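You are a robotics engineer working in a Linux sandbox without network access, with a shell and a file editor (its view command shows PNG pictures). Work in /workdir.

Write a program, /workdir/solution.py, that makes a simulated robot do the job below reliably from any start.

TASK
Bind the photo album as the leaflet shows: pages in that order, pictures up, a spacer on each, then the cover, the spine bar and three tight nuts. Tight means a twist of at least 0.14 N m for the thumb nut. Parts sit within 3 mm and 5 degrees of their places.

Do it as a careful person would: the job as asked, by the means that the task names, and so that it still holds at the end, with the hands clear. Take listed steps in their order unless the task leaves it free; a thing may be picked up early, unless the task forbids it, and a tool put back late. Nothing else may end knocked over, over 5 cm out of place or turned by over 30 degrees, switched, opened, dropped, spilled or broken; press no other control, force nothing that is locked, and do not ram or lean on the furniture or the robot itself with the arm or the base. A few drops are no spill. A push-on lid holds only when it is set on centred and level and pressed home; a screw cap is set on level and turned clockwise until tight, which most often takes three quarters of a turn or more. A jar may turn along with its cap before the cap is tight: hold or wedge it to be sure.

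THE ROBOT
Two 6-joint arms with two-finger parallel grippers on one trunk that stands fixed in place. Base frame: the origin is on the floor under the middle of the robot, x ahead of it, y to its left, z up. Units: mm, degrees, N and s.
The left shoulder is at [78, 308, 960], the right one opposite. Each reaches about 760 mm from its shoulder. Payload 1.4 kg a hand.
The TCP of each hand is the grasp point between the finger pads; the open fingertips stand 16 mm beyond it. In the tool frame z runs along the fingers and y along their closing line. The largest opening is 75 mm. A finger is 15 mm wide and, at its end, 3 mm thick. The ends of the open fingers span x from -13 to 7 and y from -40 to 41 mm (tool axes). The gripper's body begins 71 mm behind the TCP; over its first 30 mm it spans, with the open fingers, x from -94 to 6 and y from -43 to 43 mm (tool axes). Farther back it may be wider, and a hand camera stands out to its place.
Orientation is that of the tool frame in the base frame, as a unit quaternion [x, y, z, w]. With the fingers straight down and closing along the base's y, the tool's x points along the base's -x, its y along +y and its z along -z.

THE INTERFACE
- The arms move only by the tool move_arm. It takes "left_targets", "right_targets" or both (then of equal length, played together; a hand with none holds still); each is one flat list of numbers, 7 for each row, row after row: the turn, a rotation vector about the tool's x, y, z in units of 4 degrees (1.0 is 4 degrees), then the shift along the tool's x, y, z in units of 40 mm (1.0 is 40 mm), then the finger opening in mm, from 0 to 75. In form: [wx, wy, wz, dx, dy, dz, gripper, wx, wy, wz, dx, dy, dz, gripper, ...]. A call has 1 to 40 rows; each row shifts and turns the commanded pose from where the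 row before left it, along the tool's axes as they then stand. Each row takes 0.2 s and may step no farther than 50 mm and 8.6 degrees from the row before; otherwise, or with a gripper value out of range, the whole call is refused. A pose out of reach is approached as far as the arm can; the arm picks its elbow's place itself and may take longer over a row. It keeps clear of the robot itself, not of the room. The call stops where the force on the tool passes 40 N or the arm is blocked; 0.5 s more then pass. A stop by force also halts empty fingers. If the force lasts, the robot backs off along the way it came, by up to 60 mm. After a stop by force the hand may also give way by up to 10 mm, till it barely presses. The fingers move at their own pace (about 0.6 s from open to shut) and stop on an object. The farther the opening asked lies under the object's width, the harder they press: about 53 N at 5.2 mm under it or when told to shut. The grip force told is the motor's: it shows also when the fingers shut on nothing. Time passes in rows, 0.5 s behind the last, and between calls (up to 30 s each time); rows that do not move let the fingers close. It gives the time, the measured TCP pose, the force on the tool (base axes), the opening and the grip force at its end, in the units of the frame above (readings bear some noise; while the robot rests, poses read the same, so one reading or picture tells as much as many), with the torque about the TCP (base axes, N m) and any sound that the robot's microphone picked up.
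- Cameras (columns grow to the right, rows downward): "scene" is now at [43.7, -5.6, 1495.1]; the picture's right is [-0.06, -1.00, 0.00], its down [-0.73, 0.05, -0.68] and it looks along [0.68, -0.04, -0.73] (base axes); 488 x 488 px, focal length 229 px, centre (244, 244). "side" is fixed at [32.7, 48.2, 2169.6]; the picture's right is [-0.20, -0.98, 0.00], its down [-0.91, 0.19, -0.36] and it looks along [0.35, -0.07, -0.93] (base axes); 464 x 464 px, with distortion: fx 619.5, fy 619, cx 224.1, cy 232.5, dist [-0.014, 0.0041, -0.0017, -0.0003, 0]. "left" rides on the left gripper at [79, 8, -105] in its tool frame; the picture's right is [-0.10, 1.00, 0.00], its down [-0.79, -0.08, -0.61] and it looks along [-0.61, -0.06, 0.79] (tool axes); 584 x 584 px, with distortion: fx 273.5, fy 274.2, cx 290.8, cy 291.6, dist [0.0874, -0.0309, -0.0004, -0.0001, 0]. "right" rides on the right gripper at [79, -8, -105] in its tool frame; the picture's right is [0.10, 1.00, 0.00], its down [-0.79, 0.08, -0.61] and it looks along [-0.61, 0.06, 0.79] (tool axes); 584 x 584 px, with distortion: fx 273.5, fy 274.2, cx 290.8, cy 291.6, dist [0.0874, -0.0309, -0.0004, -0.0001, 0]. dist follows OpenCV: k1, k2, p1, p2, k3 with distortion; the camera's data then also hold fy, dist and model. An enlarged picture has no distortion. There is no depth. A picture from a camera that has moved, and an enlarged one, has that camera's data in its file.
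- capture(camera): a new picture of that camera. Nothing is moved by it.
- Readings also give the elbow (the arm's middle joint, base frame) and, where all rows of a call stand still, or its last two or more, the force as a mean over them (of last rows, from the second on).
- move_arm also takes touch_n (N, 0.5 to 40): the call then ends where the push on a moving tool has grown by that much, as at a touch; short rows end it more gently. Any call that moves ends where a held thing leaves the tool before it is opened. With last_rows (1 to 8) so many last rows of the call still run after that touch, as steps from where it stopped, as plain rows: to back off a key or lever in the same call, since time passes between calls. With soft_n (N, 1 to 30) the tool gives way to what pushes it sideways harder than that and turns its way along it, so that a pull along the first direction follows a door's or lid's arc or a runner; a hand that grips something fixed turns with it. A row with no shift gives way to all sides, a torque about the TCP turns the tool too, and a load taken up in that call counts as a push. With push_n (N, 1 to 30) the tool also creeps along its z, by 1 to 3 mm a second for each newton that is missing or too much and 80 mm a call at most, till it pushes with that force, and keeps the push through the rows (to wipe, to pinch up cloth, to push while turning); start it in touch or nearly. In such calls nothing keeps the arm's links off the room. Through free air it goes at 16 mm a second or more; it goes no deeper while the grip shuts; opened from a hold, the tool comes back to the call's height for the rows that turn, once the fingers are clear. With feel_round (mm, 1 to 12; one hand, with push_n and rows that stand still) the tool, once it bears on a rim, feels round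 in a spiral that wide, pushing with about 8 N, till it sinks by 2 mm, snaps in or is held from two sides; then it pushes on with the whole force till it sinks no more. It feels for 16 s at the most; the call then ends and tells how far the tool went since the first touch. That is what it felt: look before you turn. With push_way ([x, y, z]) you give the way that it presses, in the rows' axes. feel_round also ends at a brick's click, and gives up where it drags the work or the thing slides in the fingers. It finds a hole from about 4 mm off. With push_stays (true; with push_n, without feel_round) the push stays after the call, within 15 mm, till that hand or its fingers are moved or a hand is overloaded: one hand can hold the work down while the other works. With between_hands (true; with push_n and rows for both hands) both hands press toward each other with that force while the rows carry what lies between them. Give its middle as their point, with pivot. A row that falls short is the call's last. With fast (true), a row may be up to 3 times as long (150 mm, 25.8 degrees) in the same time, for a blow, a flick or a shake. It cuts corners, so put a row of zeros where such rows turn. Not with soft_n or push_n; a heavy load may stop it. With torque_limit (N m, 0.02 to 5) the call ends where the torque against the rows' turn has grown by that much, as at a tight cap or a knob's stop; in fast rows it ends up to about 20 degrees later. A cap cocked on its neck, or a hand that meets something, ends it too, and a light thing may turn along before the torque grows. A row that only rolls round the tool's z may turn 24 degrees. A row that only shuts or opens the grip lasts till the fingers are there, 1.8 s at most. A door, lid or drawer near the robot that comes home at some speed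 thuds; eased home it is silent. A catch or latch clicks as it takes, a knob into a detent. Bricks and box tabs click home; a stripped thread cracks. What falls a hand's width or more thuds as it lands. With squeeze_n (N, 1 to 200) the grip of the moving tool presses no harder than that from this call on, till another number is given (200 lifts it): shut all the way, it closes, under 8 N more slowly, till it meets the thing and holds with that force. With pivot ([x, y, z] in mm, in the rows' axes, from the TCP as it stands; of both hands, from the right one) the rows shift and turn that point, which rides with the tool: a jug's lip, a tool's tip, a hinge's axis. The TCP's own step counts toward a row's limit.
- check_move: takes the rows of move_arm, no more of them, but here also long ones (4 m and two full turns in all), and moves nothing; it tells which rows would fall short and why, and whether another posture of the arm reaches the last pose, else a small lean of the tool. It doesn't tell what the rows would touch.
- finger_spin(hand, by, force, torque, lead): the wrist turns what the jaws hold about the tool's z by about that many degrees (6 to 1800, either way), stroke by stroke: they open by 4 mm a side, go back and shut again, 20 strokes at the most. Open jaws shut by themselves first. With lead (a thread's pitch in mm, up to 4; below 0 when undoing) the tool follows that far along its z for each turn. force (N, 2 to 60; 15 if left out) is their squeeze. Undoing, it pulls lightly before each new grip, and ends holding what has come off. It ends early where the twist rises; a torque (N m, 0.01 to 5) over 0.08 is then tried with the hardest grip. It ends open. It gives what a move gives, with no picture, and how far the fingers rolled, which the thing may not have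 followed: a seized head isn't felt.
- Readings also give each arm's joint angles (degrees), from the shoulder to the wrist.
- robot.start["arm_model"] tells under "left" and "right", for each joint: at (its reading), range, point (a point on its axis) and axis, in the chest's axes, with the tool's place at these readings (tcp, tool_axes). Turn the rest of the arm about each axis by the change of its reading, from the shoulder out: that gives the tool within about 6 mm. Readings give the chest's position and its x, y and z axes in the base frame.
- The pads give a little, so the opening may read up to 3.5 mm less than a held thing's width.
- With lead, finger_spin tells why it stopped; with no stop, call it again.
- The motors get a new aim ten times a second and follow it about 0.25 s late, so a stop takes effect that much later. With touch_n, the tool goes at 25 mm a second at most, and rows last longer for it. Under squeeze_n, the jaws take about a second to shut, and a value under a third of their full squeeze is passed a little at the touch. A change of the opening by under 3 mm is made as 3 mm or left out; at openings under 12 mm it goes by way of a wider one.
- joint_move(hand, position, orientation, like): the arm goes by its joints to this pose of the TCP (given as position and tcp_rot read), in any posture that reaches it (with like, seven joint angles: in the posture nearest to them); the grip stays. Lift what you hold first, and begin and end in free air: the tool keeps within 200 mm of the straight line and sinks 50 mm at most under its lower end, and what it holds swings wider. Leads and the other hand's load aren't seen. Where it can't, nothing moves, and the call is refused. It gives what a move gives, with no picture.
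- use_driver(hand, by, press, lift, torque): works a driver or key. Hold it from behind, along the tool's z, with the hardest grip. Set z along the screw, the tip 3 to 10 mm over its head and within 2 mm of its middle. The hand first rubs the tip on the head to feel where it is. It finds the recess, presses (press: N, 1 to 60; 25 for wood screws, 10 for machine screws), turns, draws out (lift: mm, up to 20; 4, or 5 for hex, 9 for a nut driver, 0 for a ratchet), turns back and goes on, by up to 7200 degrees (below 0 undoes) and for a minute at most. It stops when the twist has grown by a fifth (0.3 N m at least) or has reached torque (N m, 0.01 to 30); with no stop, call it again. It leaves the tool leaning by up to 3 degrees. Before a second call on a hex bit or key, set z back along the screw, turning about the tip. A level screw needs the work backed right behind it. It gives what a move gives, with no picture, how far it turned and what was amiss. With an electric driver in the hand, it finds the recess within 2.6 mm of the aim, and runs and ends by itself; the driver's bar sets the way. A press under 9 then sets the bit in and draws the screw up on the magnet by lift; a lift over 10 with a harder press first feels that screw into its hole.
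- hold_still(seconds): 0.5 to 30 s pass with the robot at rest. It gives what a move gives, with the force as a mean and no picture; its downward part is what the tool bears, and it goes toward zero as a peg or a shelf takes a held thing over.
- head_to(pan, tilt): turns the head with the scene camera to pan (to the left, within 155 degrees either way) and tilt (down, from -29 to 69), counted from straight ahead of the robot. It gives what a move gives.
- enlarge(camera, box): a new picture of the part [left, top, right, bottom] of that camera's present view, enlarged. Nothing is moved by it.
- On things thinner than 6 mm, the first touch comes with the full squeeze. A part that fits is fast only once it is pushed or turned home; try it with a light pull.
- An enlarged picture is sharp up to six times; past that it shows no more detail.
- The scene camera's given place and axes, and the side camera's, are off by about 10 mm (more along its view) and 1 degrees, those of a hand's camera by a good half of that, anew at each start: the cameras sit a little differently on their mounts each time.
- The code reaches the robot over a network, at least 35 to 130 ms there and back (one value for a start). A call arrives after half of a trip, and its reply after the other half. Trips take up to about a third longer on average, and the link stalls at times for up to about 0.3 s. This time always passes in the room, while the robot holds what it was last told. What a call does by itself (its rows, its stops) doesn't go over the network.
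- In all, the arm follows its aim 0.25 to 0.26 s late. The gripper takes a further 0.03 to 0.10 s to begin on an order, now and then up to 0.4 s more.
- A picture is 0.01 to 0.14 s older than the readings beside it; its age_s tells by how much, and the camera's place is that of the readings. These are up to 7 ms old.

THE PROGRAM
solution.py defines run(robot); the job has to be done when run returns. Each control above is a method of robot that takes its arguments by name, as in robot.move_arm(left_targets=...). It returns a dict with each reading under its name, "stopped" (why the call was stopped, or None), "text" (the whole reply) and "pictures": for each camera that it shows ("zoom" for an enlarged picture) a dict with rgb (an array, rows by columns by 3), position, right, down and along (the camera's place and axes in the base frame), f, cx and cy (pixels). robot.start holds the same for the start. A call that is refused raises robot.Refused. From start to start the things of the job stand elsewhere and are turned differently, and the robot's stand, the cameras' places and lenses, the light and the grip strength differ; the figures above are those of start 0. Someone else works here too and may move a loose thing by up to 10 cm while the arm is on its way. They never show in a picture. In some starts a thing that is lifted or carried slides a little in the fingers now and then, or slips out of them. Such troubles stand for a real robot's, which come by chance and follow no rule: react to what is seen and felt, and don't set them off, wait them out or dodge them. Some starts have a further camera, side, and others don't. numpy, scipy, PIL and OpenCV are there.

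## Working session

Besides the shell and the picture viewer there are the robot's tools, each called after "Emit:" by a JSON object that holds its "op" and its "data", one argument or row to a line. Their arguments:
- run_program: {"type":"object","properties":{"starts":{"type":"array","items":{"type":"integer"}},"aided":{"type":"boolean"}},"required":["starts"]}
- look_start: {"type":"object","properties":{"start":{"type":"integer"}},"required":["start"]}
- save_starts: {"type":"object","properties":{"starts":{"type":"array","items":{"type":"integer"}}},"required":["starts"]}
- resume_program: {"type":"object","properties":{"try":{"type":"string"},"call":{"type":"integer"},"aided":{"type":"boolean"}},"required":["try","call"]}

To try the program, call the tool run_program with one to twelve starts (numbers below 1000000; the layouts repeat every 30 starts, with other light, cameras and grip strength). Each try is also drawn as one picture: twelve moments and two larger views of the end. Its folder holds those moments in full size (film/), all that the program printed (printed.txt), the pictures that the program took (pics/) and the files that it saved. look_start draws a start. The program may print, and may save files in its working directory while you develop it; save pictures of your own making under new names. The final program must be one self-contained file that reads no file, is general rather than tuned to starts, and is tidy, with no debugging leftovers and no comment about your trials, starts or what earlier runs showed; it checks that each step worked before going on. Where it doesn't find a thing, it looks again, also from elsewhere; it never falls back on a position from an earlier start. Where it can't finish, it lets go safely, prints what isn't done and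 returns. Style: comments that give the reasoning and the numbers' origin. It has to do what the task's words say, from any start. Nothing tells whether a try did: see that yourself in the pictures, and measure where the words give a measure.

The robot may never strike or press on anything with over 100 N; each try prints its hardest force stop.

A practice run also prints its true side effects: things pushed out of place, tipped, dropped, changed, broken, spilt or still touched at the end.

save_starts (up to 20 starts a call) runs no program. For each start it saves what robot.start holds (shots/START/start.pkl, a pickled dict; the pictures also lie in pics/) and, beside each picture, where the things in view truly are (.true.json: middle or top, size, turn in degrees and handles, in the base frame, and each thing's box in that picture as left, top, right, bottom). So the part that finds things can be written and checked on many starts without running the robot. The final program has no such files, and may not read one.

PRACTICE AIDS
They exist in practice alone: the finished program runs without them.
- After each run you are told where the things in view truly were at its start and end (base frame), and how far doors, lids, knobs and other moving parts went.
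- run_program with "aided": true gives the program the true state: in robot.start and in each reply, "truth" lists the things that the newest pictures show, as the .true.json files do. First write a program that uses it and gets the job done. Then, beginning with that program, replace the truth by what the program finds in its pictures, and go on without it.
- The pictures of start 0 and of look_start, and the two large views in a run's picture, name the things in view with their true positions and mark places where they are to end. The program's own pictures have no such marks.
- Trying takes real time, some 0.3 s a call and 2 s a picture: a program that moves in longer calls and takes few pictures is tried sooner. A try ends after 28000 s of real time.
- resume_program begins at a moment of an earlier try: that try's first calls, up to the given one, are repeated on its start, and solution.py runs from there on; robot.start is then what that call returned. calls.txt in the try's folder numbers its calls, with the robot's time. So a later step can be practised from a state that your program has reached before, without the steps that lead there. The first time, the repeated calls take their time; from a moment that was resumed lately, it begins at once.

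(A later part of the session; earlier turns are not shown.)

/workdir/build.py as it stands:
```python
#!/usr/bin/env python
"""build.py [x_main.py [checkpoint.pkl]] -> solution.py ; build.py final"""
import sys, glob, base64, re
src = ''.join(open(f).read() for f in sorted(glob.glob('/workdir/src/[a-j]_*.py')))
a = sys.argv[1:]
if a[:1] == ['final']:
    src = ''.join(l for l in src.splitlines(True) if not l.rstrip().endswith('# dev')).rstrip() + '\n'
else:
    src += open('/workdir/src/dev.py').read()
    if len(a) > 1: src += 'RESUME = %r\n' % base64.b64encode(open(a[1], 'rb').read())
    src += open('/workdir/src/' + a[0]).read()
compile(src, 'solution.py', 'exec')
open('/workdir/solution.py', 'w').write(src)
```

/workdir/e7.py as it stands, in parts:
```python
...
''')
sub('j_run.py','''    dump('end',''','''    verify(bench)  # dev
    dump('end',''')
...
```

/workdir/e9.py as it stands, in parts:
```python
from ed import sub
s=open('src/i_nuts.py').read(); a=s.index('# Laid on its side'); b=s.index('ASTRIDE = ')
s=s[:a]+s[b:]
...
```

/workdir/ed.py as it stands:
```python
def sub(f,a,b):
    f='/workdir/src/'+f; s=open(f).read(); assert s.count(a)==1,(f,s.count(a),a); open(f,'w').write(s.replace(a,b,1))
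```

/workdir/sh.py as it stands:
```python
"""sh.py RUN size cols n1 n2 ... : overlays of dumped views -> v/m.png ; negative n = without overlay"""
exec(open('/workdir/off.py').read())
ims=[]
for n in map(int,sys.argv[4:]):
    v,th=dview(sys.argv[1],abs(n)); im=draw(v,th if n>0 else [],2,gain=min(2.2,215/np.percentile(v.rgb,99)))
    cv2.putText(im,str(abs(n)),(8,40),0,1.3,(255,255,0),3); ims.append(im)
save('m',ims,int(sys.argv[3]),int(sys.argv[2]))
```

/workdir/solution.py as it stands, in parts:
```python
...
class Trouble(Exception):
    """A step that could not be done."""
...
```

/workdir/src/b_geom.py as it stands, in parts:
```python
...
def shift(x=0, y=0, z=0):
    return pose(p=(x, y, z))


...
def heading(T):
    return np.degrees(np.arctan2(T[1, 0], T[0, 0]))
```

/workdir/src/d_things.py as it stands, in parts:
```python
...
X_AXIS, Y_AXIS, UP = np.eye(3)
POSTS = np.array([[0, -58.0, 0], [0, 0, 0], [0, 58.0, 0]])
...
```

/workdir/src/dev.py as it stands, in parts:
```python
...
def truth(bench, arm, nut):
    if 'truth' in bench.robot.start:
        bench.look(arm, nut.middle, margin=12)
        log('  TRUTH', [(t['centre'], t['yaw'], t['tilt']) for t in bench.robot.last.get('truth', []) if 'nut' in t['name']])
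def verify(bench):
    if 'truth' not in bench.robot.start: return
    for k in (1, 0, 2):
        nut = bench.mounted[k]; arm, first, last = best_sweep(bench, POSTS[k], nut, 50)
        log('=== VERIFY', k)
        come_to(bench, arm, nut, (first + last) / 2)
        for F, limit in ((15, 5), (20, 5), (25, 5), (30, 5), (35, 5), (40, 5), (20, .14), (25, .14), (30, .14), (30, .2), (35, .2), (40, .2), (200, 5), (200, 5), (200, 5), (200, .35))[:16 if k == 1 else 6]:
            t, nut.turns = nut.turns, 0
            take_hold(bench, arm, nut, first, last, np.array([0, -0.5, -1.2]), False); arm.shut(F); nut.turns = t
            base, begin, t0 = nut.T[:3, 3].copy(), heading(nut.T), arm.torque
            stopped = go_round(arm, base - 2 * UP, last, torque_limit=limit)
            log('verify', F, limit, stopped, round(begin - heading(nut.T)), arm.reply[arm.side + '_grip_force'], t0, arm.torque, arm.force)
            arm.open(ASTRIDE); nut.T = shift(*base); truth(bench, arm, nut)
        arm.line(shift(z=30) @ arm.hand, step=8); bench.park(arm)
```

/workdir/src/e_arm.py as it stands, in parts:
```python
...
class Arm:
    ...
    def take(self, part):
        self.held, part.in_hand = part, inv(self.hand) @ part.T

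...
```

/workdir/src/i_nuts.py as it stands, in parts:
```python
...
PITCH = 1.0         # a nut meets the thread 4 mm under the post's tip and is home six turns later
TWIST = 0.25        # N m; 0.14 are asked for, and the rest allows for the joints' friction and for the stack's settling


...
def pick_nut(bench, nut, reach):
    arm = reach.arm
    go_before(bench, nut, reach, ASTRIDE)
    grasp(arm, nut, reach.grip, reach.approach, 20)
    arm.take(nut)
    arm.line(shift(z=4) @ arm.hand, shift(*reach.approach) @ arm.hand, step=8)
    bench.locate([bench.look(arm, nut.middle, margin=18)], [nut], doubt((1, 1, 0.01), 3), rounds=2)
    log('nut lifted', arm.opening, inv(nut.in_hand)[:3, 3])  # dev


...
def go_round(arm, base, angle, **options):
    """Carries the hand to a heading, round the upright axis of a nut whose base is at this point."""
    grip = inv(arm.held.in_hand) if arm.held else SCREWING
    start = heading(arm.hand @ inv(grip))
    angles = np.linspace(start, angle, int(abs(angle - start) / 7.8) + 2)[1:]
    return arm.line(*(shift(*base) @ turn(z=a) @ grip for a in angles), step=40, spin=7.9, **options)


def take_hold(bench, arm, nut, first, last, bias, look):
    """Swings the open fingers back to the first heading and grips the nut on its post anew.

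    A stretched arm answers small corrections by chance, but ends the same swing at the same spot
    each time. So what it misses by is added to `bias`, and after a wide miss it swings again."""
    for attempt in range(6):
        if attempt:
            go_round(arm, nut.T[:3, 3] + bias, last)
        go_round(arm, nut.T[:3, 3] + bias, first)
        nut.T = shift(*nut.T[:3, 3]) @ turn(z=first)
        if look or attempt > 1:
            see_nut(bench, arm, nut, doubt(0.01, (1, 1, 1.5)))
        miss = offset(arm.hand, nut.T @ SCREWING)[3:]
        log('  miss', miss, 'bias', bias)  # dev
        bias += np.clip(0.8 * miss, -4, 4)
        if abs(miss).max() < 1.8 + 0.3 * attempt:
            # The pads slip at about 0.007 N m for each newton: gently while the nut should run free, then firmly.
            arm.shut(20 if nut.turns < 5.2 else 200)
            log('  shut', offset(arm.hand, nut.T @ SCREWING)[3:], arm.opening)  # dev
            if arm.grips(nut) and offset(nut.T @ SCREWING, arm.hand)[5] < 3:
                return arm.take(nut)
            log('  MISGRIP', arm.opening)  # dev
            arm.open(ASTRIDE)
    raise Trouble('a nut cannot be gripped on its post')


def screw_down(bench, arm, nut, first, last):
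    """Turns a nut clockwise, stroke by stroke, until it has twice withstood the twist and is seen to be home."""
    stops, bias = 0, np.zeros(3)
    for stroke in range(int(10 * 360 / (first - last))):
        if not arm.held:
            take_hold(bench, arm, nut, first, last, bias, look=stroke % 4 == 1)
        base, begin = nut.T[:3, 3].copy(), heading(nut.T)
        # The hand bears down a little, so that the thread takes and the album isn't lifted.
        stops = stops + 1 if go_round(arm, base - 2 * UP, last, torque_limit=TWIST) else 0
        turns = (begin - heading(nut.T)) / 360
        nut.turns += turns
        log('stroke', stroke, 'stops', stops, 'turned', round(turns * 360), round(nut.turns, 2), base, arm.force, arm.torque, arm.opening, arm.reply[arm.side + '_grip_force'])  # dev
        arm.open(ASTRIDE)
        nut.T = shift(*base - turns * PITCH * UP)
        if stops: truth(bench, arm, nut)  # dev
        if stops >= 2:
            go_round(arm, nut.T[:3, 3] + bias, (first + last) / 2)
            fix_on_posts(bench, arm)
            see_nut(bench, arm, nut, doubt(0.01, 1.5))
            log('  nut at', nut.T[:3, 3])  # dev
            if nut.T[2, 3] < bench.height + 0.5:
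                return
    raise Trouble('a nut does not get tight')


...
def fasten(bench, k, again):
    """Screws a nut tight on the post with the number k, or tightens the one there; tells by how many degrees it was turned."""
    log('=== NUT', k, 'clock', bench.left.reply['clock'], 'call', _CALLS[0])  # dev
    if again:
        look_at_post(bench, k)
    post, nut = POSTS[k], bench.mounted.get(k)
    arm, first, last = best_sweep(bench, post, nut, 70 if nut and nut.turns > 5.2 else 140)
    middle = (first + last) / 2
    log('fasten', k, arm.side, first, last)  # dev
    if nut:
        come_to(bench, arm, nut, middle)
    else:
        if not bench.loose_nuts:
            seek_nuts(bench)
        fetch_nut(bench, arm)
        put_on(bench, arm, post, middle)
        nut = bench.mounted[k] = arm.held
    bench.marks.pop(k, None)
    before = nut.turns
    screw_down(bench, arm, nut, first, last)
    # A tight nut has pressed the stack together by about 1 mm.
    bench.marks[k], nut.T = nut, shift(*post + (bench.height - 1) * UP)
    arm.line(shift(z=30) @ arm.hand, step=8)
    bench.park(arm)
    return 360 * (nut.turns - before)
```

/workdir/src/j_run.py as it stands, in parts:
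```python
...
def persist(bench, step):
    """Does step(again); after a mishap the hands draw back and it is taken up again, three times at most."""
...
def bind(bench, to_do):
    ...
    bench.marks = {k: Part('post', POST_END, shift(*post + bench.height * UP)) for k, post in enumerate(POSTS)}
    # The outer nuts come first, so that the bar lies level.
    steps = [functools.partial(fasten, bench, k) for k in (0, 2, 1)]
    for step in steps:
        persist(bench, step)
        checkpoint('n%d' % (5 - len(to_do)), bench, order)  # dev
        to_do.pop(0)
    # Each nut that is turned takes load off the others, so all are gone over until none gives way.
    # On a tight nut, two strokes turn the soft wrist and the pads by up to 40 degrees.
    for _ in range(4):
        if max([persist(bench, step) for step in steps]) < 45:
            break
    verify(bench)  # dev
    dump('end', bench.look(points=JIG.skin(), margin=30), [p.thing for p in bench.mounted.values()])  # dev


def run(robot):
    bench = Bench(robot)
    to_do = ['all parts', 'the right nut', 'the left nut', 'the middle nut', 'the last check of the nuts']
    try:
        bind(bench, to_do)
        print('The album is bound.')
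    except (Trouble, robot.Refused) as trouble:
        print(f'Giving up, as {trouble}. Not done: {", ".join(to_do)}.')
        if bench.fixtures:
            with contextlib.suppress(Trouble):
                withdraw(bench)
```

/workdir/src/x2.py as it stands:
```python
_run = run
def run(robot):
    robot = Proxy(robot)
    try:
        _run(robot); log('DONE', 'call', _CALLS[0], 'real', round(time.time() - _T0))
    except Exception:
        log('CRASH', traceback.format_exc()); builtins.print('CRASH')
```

```bash
cd /workdir; for s in 101 103 107 118; do ./lg 044_start$s | grep -E "DONE|CHECKPOINT (p0|p14|n3)" | tr '\n' ';'; echo; done; ls -ld --time-style=full-iso runs/044* runs/044*/log.txt | cut -c30-; grep -l "left the tool" runs/*/log.txt | while read f; do echo $f $(grep -h -E "^TEXT.*left the tool" $f | cut -c1-55) $(grep -h "has slipped" $f | grep run_path | cut -c20-); done; echo; for d in runs/04[24]*; do echo -n "$(grep -h '^shut [34]\.' $d/log.txt | awk '{s+=$3;n++; if(m==""||$3<m)m=$3}END{printf "%.0f/%.0f ", s/n, m}')"; done; echo; ./lg 044_start101 | tail -8 | cut -c1-150
```

```text
CHECKPOINT p0 call 81 real 150;CHECKPOINT p14 call 659 real 1177;CHECKPOINT n3 call 1234 real 5263;DONE call 1543 real 6598;
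CHECKPOINT p0 call 92 real 156;CHECKPOINT p14 call 667 real 1227;CHECKPOINT n3 call 1162 real 4223;DONE call 1501 real 5405;
CHECKPOINT p0 call 55 real 73;CHECKPOINT p14 call 643 real 1118;CHECKPOINT n3 call 1349 real 5499;DONE call 1706 real 6929;
CHECKPOINT p0 call 104 real 208;CHECKPOINT p14 call 665 real 1251;CHECKPOINT n3 call 1143 real 4349;DONE call 1484 real 5730;
8 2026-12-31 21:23:43.825561754 +0000 runs/044_start101
0 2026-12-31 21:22:44.273559578 +0000 runs/044_start101/log.txt
8 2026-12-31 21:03:43.889517897 +0000 runs/044_start103
0 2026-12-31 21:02:51.355086477 +0000 runs/044_start103/log.txt
8 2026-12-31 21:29:17.761573959 +0000 runs/044_start107
6 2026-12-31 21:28:14.905571662 +0000 runs/044_start107/log.txt
8 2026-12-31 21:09:07.637529730 +0000 runs/044_start118
5 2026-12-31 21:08:14.997527806 +0000 runs/044_start118/log.txt
runs/026_start6/log.txt
runs/034_start60/log.txt TEXT 725 move_arm ['stopped in row 1 (right hand): the the nut has slipped from the right hand
runs/034_start71/log.txt TEXT 835 move_arm ['stopped in row 3 (left hand): the h the nut has slipped from the left hand
runs/034_start75/log.txt TEXT 268 move_arm ['stopped in row 8 (left hand): the h the spacer has slipped from the left hand
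runs/034_start77/log.txt TEXT 742 move_arm ['stopped in row 5 (right hand): the the nut has slipped from the right hand
runs/044_start103/log.txt TEXT 576 move_arm ['stopped in row 7 (right hand): the the cover has slipped from the right hand
runs/044_start107/log.txt TEXT 143 move_arm ['stopped in row 7 (right hand): the the page has slipped from the right hand

53/53 59/59 50/50 51/50 54/54 57/56 53/52 52/52 53/53 60/59 59/59 53/53 53/53 59/59 54/54 52/52 
  miss [ 0.16 -0.86  1.67] bias [-2.1   1.58 -2.89]
  shut [-0.61 -1.64  0.26] 19.1
verify 40 5 False 47 35.9 [-0.01  0.1  -0.06] [-0.14 -0.06  0.42] [-9.9  3.7  0.3]
  TRUTH [([595.0, 2.0, 827.0], 60.0, 0), ([595.0, 118.0, 826.0], 134.0, 0)]
sweeps [('left', 40, -80)]
=== VERIFY 2
  fix left 0.39 [-0.1  -0.01  0.1  -0.44 -0.09  0.62] [0.11 0.21 0.16 0.47 0.19 0.29] #327
DONE call 1543 real 6598
```

```bash
cd /workdir; rm -f v/m.png; python sh.py 044_start101 600 2 327 -327; for d in runs/04[24]*; do echo $d $(awk '/=== NUT/{n=1} n&&/^  fix/{print $3}' $d/log.txt | sort -n | head -8); done; for f in 60 71 75 77; do echo == $f; ./lg 034_start$f | grep -v "^  File\|^    [a-z]\|^Traceback\|^ *^\|^ *~" | grep -B4 -A8 "^TEXT.*left the tool" | sed 's/array//g; s/np.float64//g' | cut -c1-150; done
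```

```text
runs/042_start101
runs/042_start103
runs/042_start105 0.44 0.49 0.53 0.56 0.58 0.59 0.6 0.61
runs/042_start106 0.47 0.5 0.53 0.58 0.59 0.6 0.6 0.61
runs/042_start107 0.48 0.5 0.51 0.55 0.55 0.59 0.6 0.62
runs/042_start111 0.46 0.49 0.51 0.54 0.57 0.6 0.6 0.6
runs/042_start113 0.48 0.49 0.5 0.53 0.56 0.57 0.57 0.58
runs/042_start118 0.48 0.56 0.59 0.59 0.6 0.63 0.65 0.65
runs/042_start90 0.41 0.48 0.53 0.54 0.56 0.57 0.57 0.58
runs/042_start91 0.45 0.48 0.49 0.51 0.54 0.55 0.55 0.58
runs/042_start93 0.53 0.55 0.56 0.58 0.58 0.59 0.59 0.59
runs/042_start98 0.39 0.43 0.47 0.49 0.52 0.55 0.55 0.56
runs/044_start101 0.39 0.42 0.49 0.54 0.55 0.59 0.6 0.6
runs/044_start103 0.41 0.49 0.52 0.53 0.53 0.57 0.58 0.58
runs/044_start107 0.49 0.54 0.57 0.59 0.6 0.61 0.61 0.61
runs/044_start118 0.41 0.42 0.49 0.51 0.52 0.55 0.57 0.58
== 60
  hold [-2.21 -0.5  -6.26]
stroke 8 stops 0 turned 105 2.48 [ -0.9  -57.52  43.19] [-1.7 -2.7  0. ] [-0.06  0.09  0.13] 19.0 16.2
  locate nut [0.76] [-0.    0.   -0.   -0.12 -0.14 -0.1 ] [0.01 0.01 0.01 0.17 0.66 0.17] #253
  hold [-2.03  0.32 -6.99]
TEXT 725 move_arm ['stopped in row 1 (right hand): the held thing left the tool; the commanded pose is now the measured one']
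STOPPED right stopped in row 1 (right hand): the held thing left the tool; the commanded pose is now the measured one [11.   0.8  1.1] 19.3
TROUBLE Traceback (most recent call last):
<run_path>.Trouble: the right arm was stopped
 #254
sweeps [('right', 75, -30)]
fasten 0 right 75.0 -30.0
  locate nut [0.52] [ 0.   -0.    0.   -0.39  0.19 -1.45] [0.01 0.01 0.01 0.86 0.3  1.03] #255
  fix right 0.56 [-0.02 -0.    0.04 -0.13 -0.31  0.2 ] [0.17 0.25 0.21 0.87 0.76 0.55] #256
== 71
  fix left 0.63 [ 0.   -0.   -0.   -0.12  0.22  0.64] [0.21 0.24 0.22 0.67 0.23 0.41] #279
  locate nut [0.74] [ 0.01  0.08  0.    0.04 -0.03 -0.02] [0.58 0.55 0.01 0.67 0.42 0.25] #280
  nut at [ 0.47 -2.18 58.32] [-0.08 -0.05 -0.29]
peck 0 [-0.79  0.56 45.97] [-7.6  3.9  0.7]
TEXT 835 move_arm ['stopped in row 3 (left hand): the held thing left the tool; the commanded pose is now the measured one']
STOPPED left stopped in row 3 (left hand): the held thing left the tool; the commanded pose is now the measured one [ 8.  -4.4  0.4] 0.0
TROUBLE Traceback (most recent call last):
<run_path>.Trouble: the nut has slipped from the left hand
 #281
sweeps [('left', 5, -65), ('right', 65, -5)]
fasten 0 left 5.0 -65.0
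nuts [(([-238., -102.]), (0.53)), (([-240.,  -74.]), (0.52))]
  locate nut [0.52] [-0.    0.    0.    0.12  0.08 -0.  ] [0.01 0.01 0.01 0.34 0.28 0.1 ] #282
== 75
  locate spacer [0.8] [-0.01  0.12 -0.03 -0.41  0.03  0.31] [0.39 0.17 0.08 0.41 0.08 0.33] #118
at grasp [ 0.05  0.13 -0.02 -0.5  -0.07 -0.66] [ 3.1 -2.3 -1.7]
shut 21.3 10.0 [ 0.2   0.12 -0.04 -1.67  0.86 -1.92] [-0.7  0.3 -0.4]
lifted 21.3 [ 0.5 -0.5 -3.1]
TEXT 268 move_arm ['stopped in row 8 (left hand): the held thing left the tool; the commanded pose is now the measured one']
STOPPED left stopped in row 8 (left hand): the held thing left the tool; the commanded pose is now the measured one [-0.5 -0.2  0.6] 0.0
TROUBLE Traceback (most recent call last):
<run_path>.Trouble: the spacer has slipped from the left hand
 #119
  locate spacer [0.05] [ 0.   -0.    0.1  -0.06  0.48  0.  ] [0.5  0.5  1.37 1.07 1.6  0.5 ] #120
  locate spacer [0.15] [ 0.01  0.03 -0.09 -1.44 -0.02 -0.03] [0.5  0.46 0.49 0.65 0.64 0.5 ] #121
  locate spacer [0.45] [ 0.   -0.1   0.06 -3.82 -0.14 -0.06] [0.5  0.46 0.26 0.52 0.25 0.5 ] #122
  locate spacer [0.4] [-0.01 -0.01  0.14  1.3  -1.34  0.01] [0.5  0.47 0.3  0.57 0.28 0.5 ] #123
== 77
stroke 10 stops 0 turned 104 3.05 [  3.28 -57.21  43.16] [2.5 0.2 0.5] [0.04 0.   0.09] 19.1 16.8
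  hold [-2.78 -2.03 -1.76]
stroke 11 stops 0 turned 105 3.34 [  3.28 -57.21  42.87] [-9.5 -9.3  0.9] [0.01 0.03 0.07] 18.9 17.0
  hold [0.95 2.2  6.91]
TEXT 742 move_arm ['stopped in row 5 (right hand): the held thing left the tool; the commanded pose is now the measured one']
STOPPED right stopped in row 5 (right hand): the held thing left the tool; the commanded pose is now the measured one [-0.6 -0.7  1.3] 0.8
TROUBLE Traceback (most recent call last):
<run_path>.Trouble: the nut has slipped from the right hand
 #242
sweeps [('left', -20, -50), ('right', 80, -25)]
fasten 0 right 80.0 -25.0
  locate nut [0.54] [-0.   -0.    0.   -0.51  0.24 -1.64] [0.01 0.01 0.01 0.86 0.32 1.06] #243
  fix right 0.61 [-0.02  0.01  0.06 -0.54 -0.26  0.16] [0.17 0.25 0.2  0.84 0.81 0.58] #244
```

View /workdir/v/m.png

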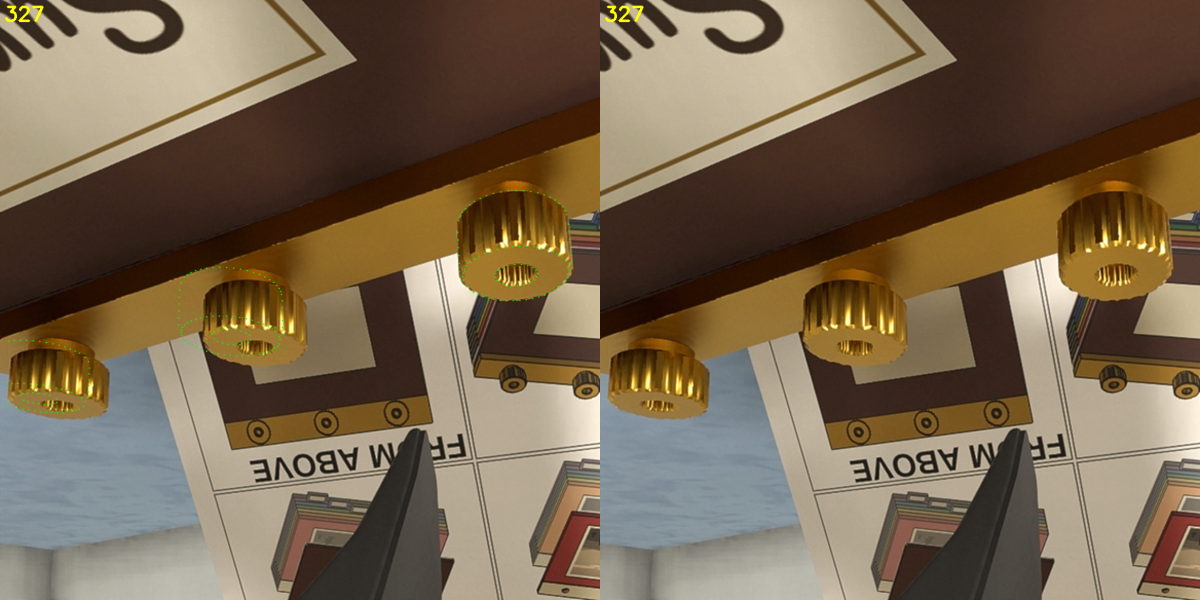

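```bash
cd /workdir; python - <<'E'
from ed import sub
sub('i_nuts.py','''TWIST = 0.25        # N m; 0.14 are asked for, and the rest allows for the joints' friction and for the stack's settling
''','''# The knurl makes the torque ripple, so a stroke ends when the nut has only about 70 % of the limit.
TWIST = 0.3         # N m: 0.14 with half as much again to spare; the full grip slips at about 0.4
STEADY = 70.0       # degrees; over so short a stroke the arm is nowhere stretched
''')
sub('i_nuts.py','''    """Swings the open fingers back to the first heading and grips the nut on its post anew.
''','''    """Swings the open fingers back to the first heading and grips the nut on its post anew; tells how often they missed.
''')
sub('i_nuts.py','''                return arm.take(nut)
''','''                arm.take(nut)
                return attempt
''')
sub('i_nuts.py','''    for stroke in range(int(10 * 360 / (first - last))):
        if not arm.held:
            take_hold(bench, arm, nut, first, last, bias, look=stroke % 4 == 1)
        base, begin = nut.T[:3, 3].copy(), heading(nut.T)
        # The hand bears down a little, so that the thread takes and the album isn't lifted.
        stops = stops + 1 if go_round(arm, base - 2 * UP, last, torque_limit=TWIST) else 0
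''','''    for stroke in range(int(10 * 360 / min(first - last, STEADY))):
        misses = 0 if arm.held else take_hold(bench, arm, nut, first, last, bias, look=stroke % 4 == 1)
        base, begin = nut.T[:3, 3].copy(), heading(nut.T)
        # After more turns than the thread has, the pads are slipping under the limit, so it is lowered.
        limit = TWIST if nut.turns < 7.7 else 0.8 * TWIST
        # The hand bears down a little, so that the thread takes and the album isn't lifted.
        stops = stops + 1 if go_round(arm, base - 2 * UP, last, torque_limit=limit) else 0
''')
sub('i_nuts.py','''        if stops: truth(bench, arm, nut)  # dev
''','''        if stops: truth(bench, arm, nut)  # dev
        if misses > 1 and first - last > STEADY + 10:
            first, last = first - 8, last + 6
''')
sub('i_nuts.py','''70 if nut and nut.turns > 5.2 else 140)''','''STEADY if nut else 2 * STEADY)''')
sub('dev.py','''nut.T = shift(*base); truth(bench, arm, nut)
''','''nut.T = shift(*base); truth(bench, arm, nut)
        nut.T = shift(*POSTS[k] + (bench.height - 1) * UP)
''')
sub('dev.py','''((15, 5), (20, 5), (25, 5), (30, 5), (35, 5), (40, 5), (20, .14), (25, .14), (30, .14), (30, .2), (35, .2), (40, .2), (200, 5), (200, 5), (200, 5), (200, .35))[:16 if k == 1 else 6]''','''((20, 5), (20, 5), (30, 5), (40, 5))''')
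E
sed -n '/^def screw_down/,/^def look_at_post/p' src/i_nuts.py; sed -n '/^def fasten/,$p' src/i_nuts.py
```

```text
def screw_down(bench, arm, nut, first, last):
    """Turns a nut clockwise, stroke by stroke, until it has twice withstood the twist and is seen to be home."""
    stops, bias = 0, np.zeros(3)
    for stroke in range(int(10 * 360 / min(first - last, STEADY))):
        misses = 0 if arm.held else take_hold(bench, arm, nut, first, last, bias, look=stroke % 4 == 1)
        base, begin = nut.T[:3, 3].copy(), heading(nut.T)
        # After more turns than the thread has, the pads are slipping under the limit, so it is lowered.
        limit = TWIST if nut.turns < 7.7 else 0.8 * TWIST
        # The hand bears down a little, so that the thread takes and the album isn't lifted.
        stops = stops + 1 if go_round(arm, base - 2 * UP, last, torque_limit=limit) else 0
        turns = (begin - heading(nut.T)) / 360
        nut.turns += turns
        log('stroke', stroke, 'stops', stops, 'turned', round(turns * 360), round(nut.turns, 2), base, arm.force, arm.torque, arm.opening, arm.reply[arm.side + '_grip_force'])  # dev
        arm.open(ASTRIDE)
        nut.T = shift(*base - turns * PITCH * UP)
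        if stops: truth(bench, arm, nut)  # dev
        if misses > 1 and first - last > STEADY + 10:
            first, last = first - 8, last + 6
        if stops >= 2:
            go_round(arm, nut.T[:3, 3] + bias, (first + last) / 2)
            fix_on_posts(bench, arm)
            see_nut(bench, arm, nut, doubt(0.01, 1.5))
            log('  nut at', nut.T[:3, 3])  # dev
            if nut.T[2, 3] < bench.height + 0.5:
                return
    raise Trouble('a nut does not get tight')


def look_at_post(bench, k):
def fasten(bench, k, again):
    """Screws a nut tight on the post with the number k, or tightens the one there; tells by how many degrees it was turned."""
    log('=== NUT', k, 'clock', bench.left.reply['clock'], 'call', _CALLS[0])  # dev
    if again:
        look_at_post(bench, k)
    post, nut = POSTS[k], bench.mounted.get(k)
    arm, first, last = best_sweep(bench, post, nut, STEADY if nut else 2 * STEADY)
    middle = (first + last) / 2
    log('fasten', k, arm.side, first, last)  # dev
    if nut:
        come_to(bench, arm, nut, middle)
    else:
        if not bench.loose_nuts:
            seek_nuts(bench)
        fetch_nut(bench, arm)
        put_on(bench, arm, post, middle)
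        nut = bench.mounted[k] = arm.held
    bench.marks.pop(k, None)
    before = nut.turns
    screw_down(bench, arm, nut, first, last)
    # A tight nut has pressed the stack together by about 1 mm.
    bench.marks[k], nut.T = nut, shift(*post + (bench.height - 1) * UP)
    arm.line(shift(z=30) @ arm.hand, step=8)
    bench.park(arm)
    return 360 * (nut.turns - before)
```

```bash
cd /workdir; python - <<'E'
from ed import sub
sub('j_run.py','''    # On a tight nut, two strokes turn the soft wrist and the pads by up to 40 degrees.
    for _ in range(4):
        if max([persist(bench, step) for step in steps]) < 45:
            break
''','''    # On a tight nut, two strokes turn the soft wrist and the pads by up to 50 degrees.
    for _ in range(4):
        if max([persist(bench, step) for step in steps]) < 55:
            break
    else:
        raise Trouble('the nuts keep giving way')
''')
sub('j_run.py','contextlib.suppress(Trouble):','contextlib.suppress(Trouble, robot.Refused):')
E
python build.py final; python chk.py; awk 'length>125' solution.py | cut -c1-150 | wc -l; wc -l solution.py; grep -n "log(\|dump(\|truth\|checkpoint" solution.py; python build.py x2.py; rm -rf src_bak_2215; cp -r src src_bak_2215
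```

```text
unused ['run']
unused methods []
longest [(138, 1222), (135, 1586), (132, 414), (131, 1261), (130, 1221)]
10
1936 solution.py
101:        self.log = np.log(cv2.GaussianBlur(self.rgb.astype(np.float32), (0, 0), 0.7) + 12)
```

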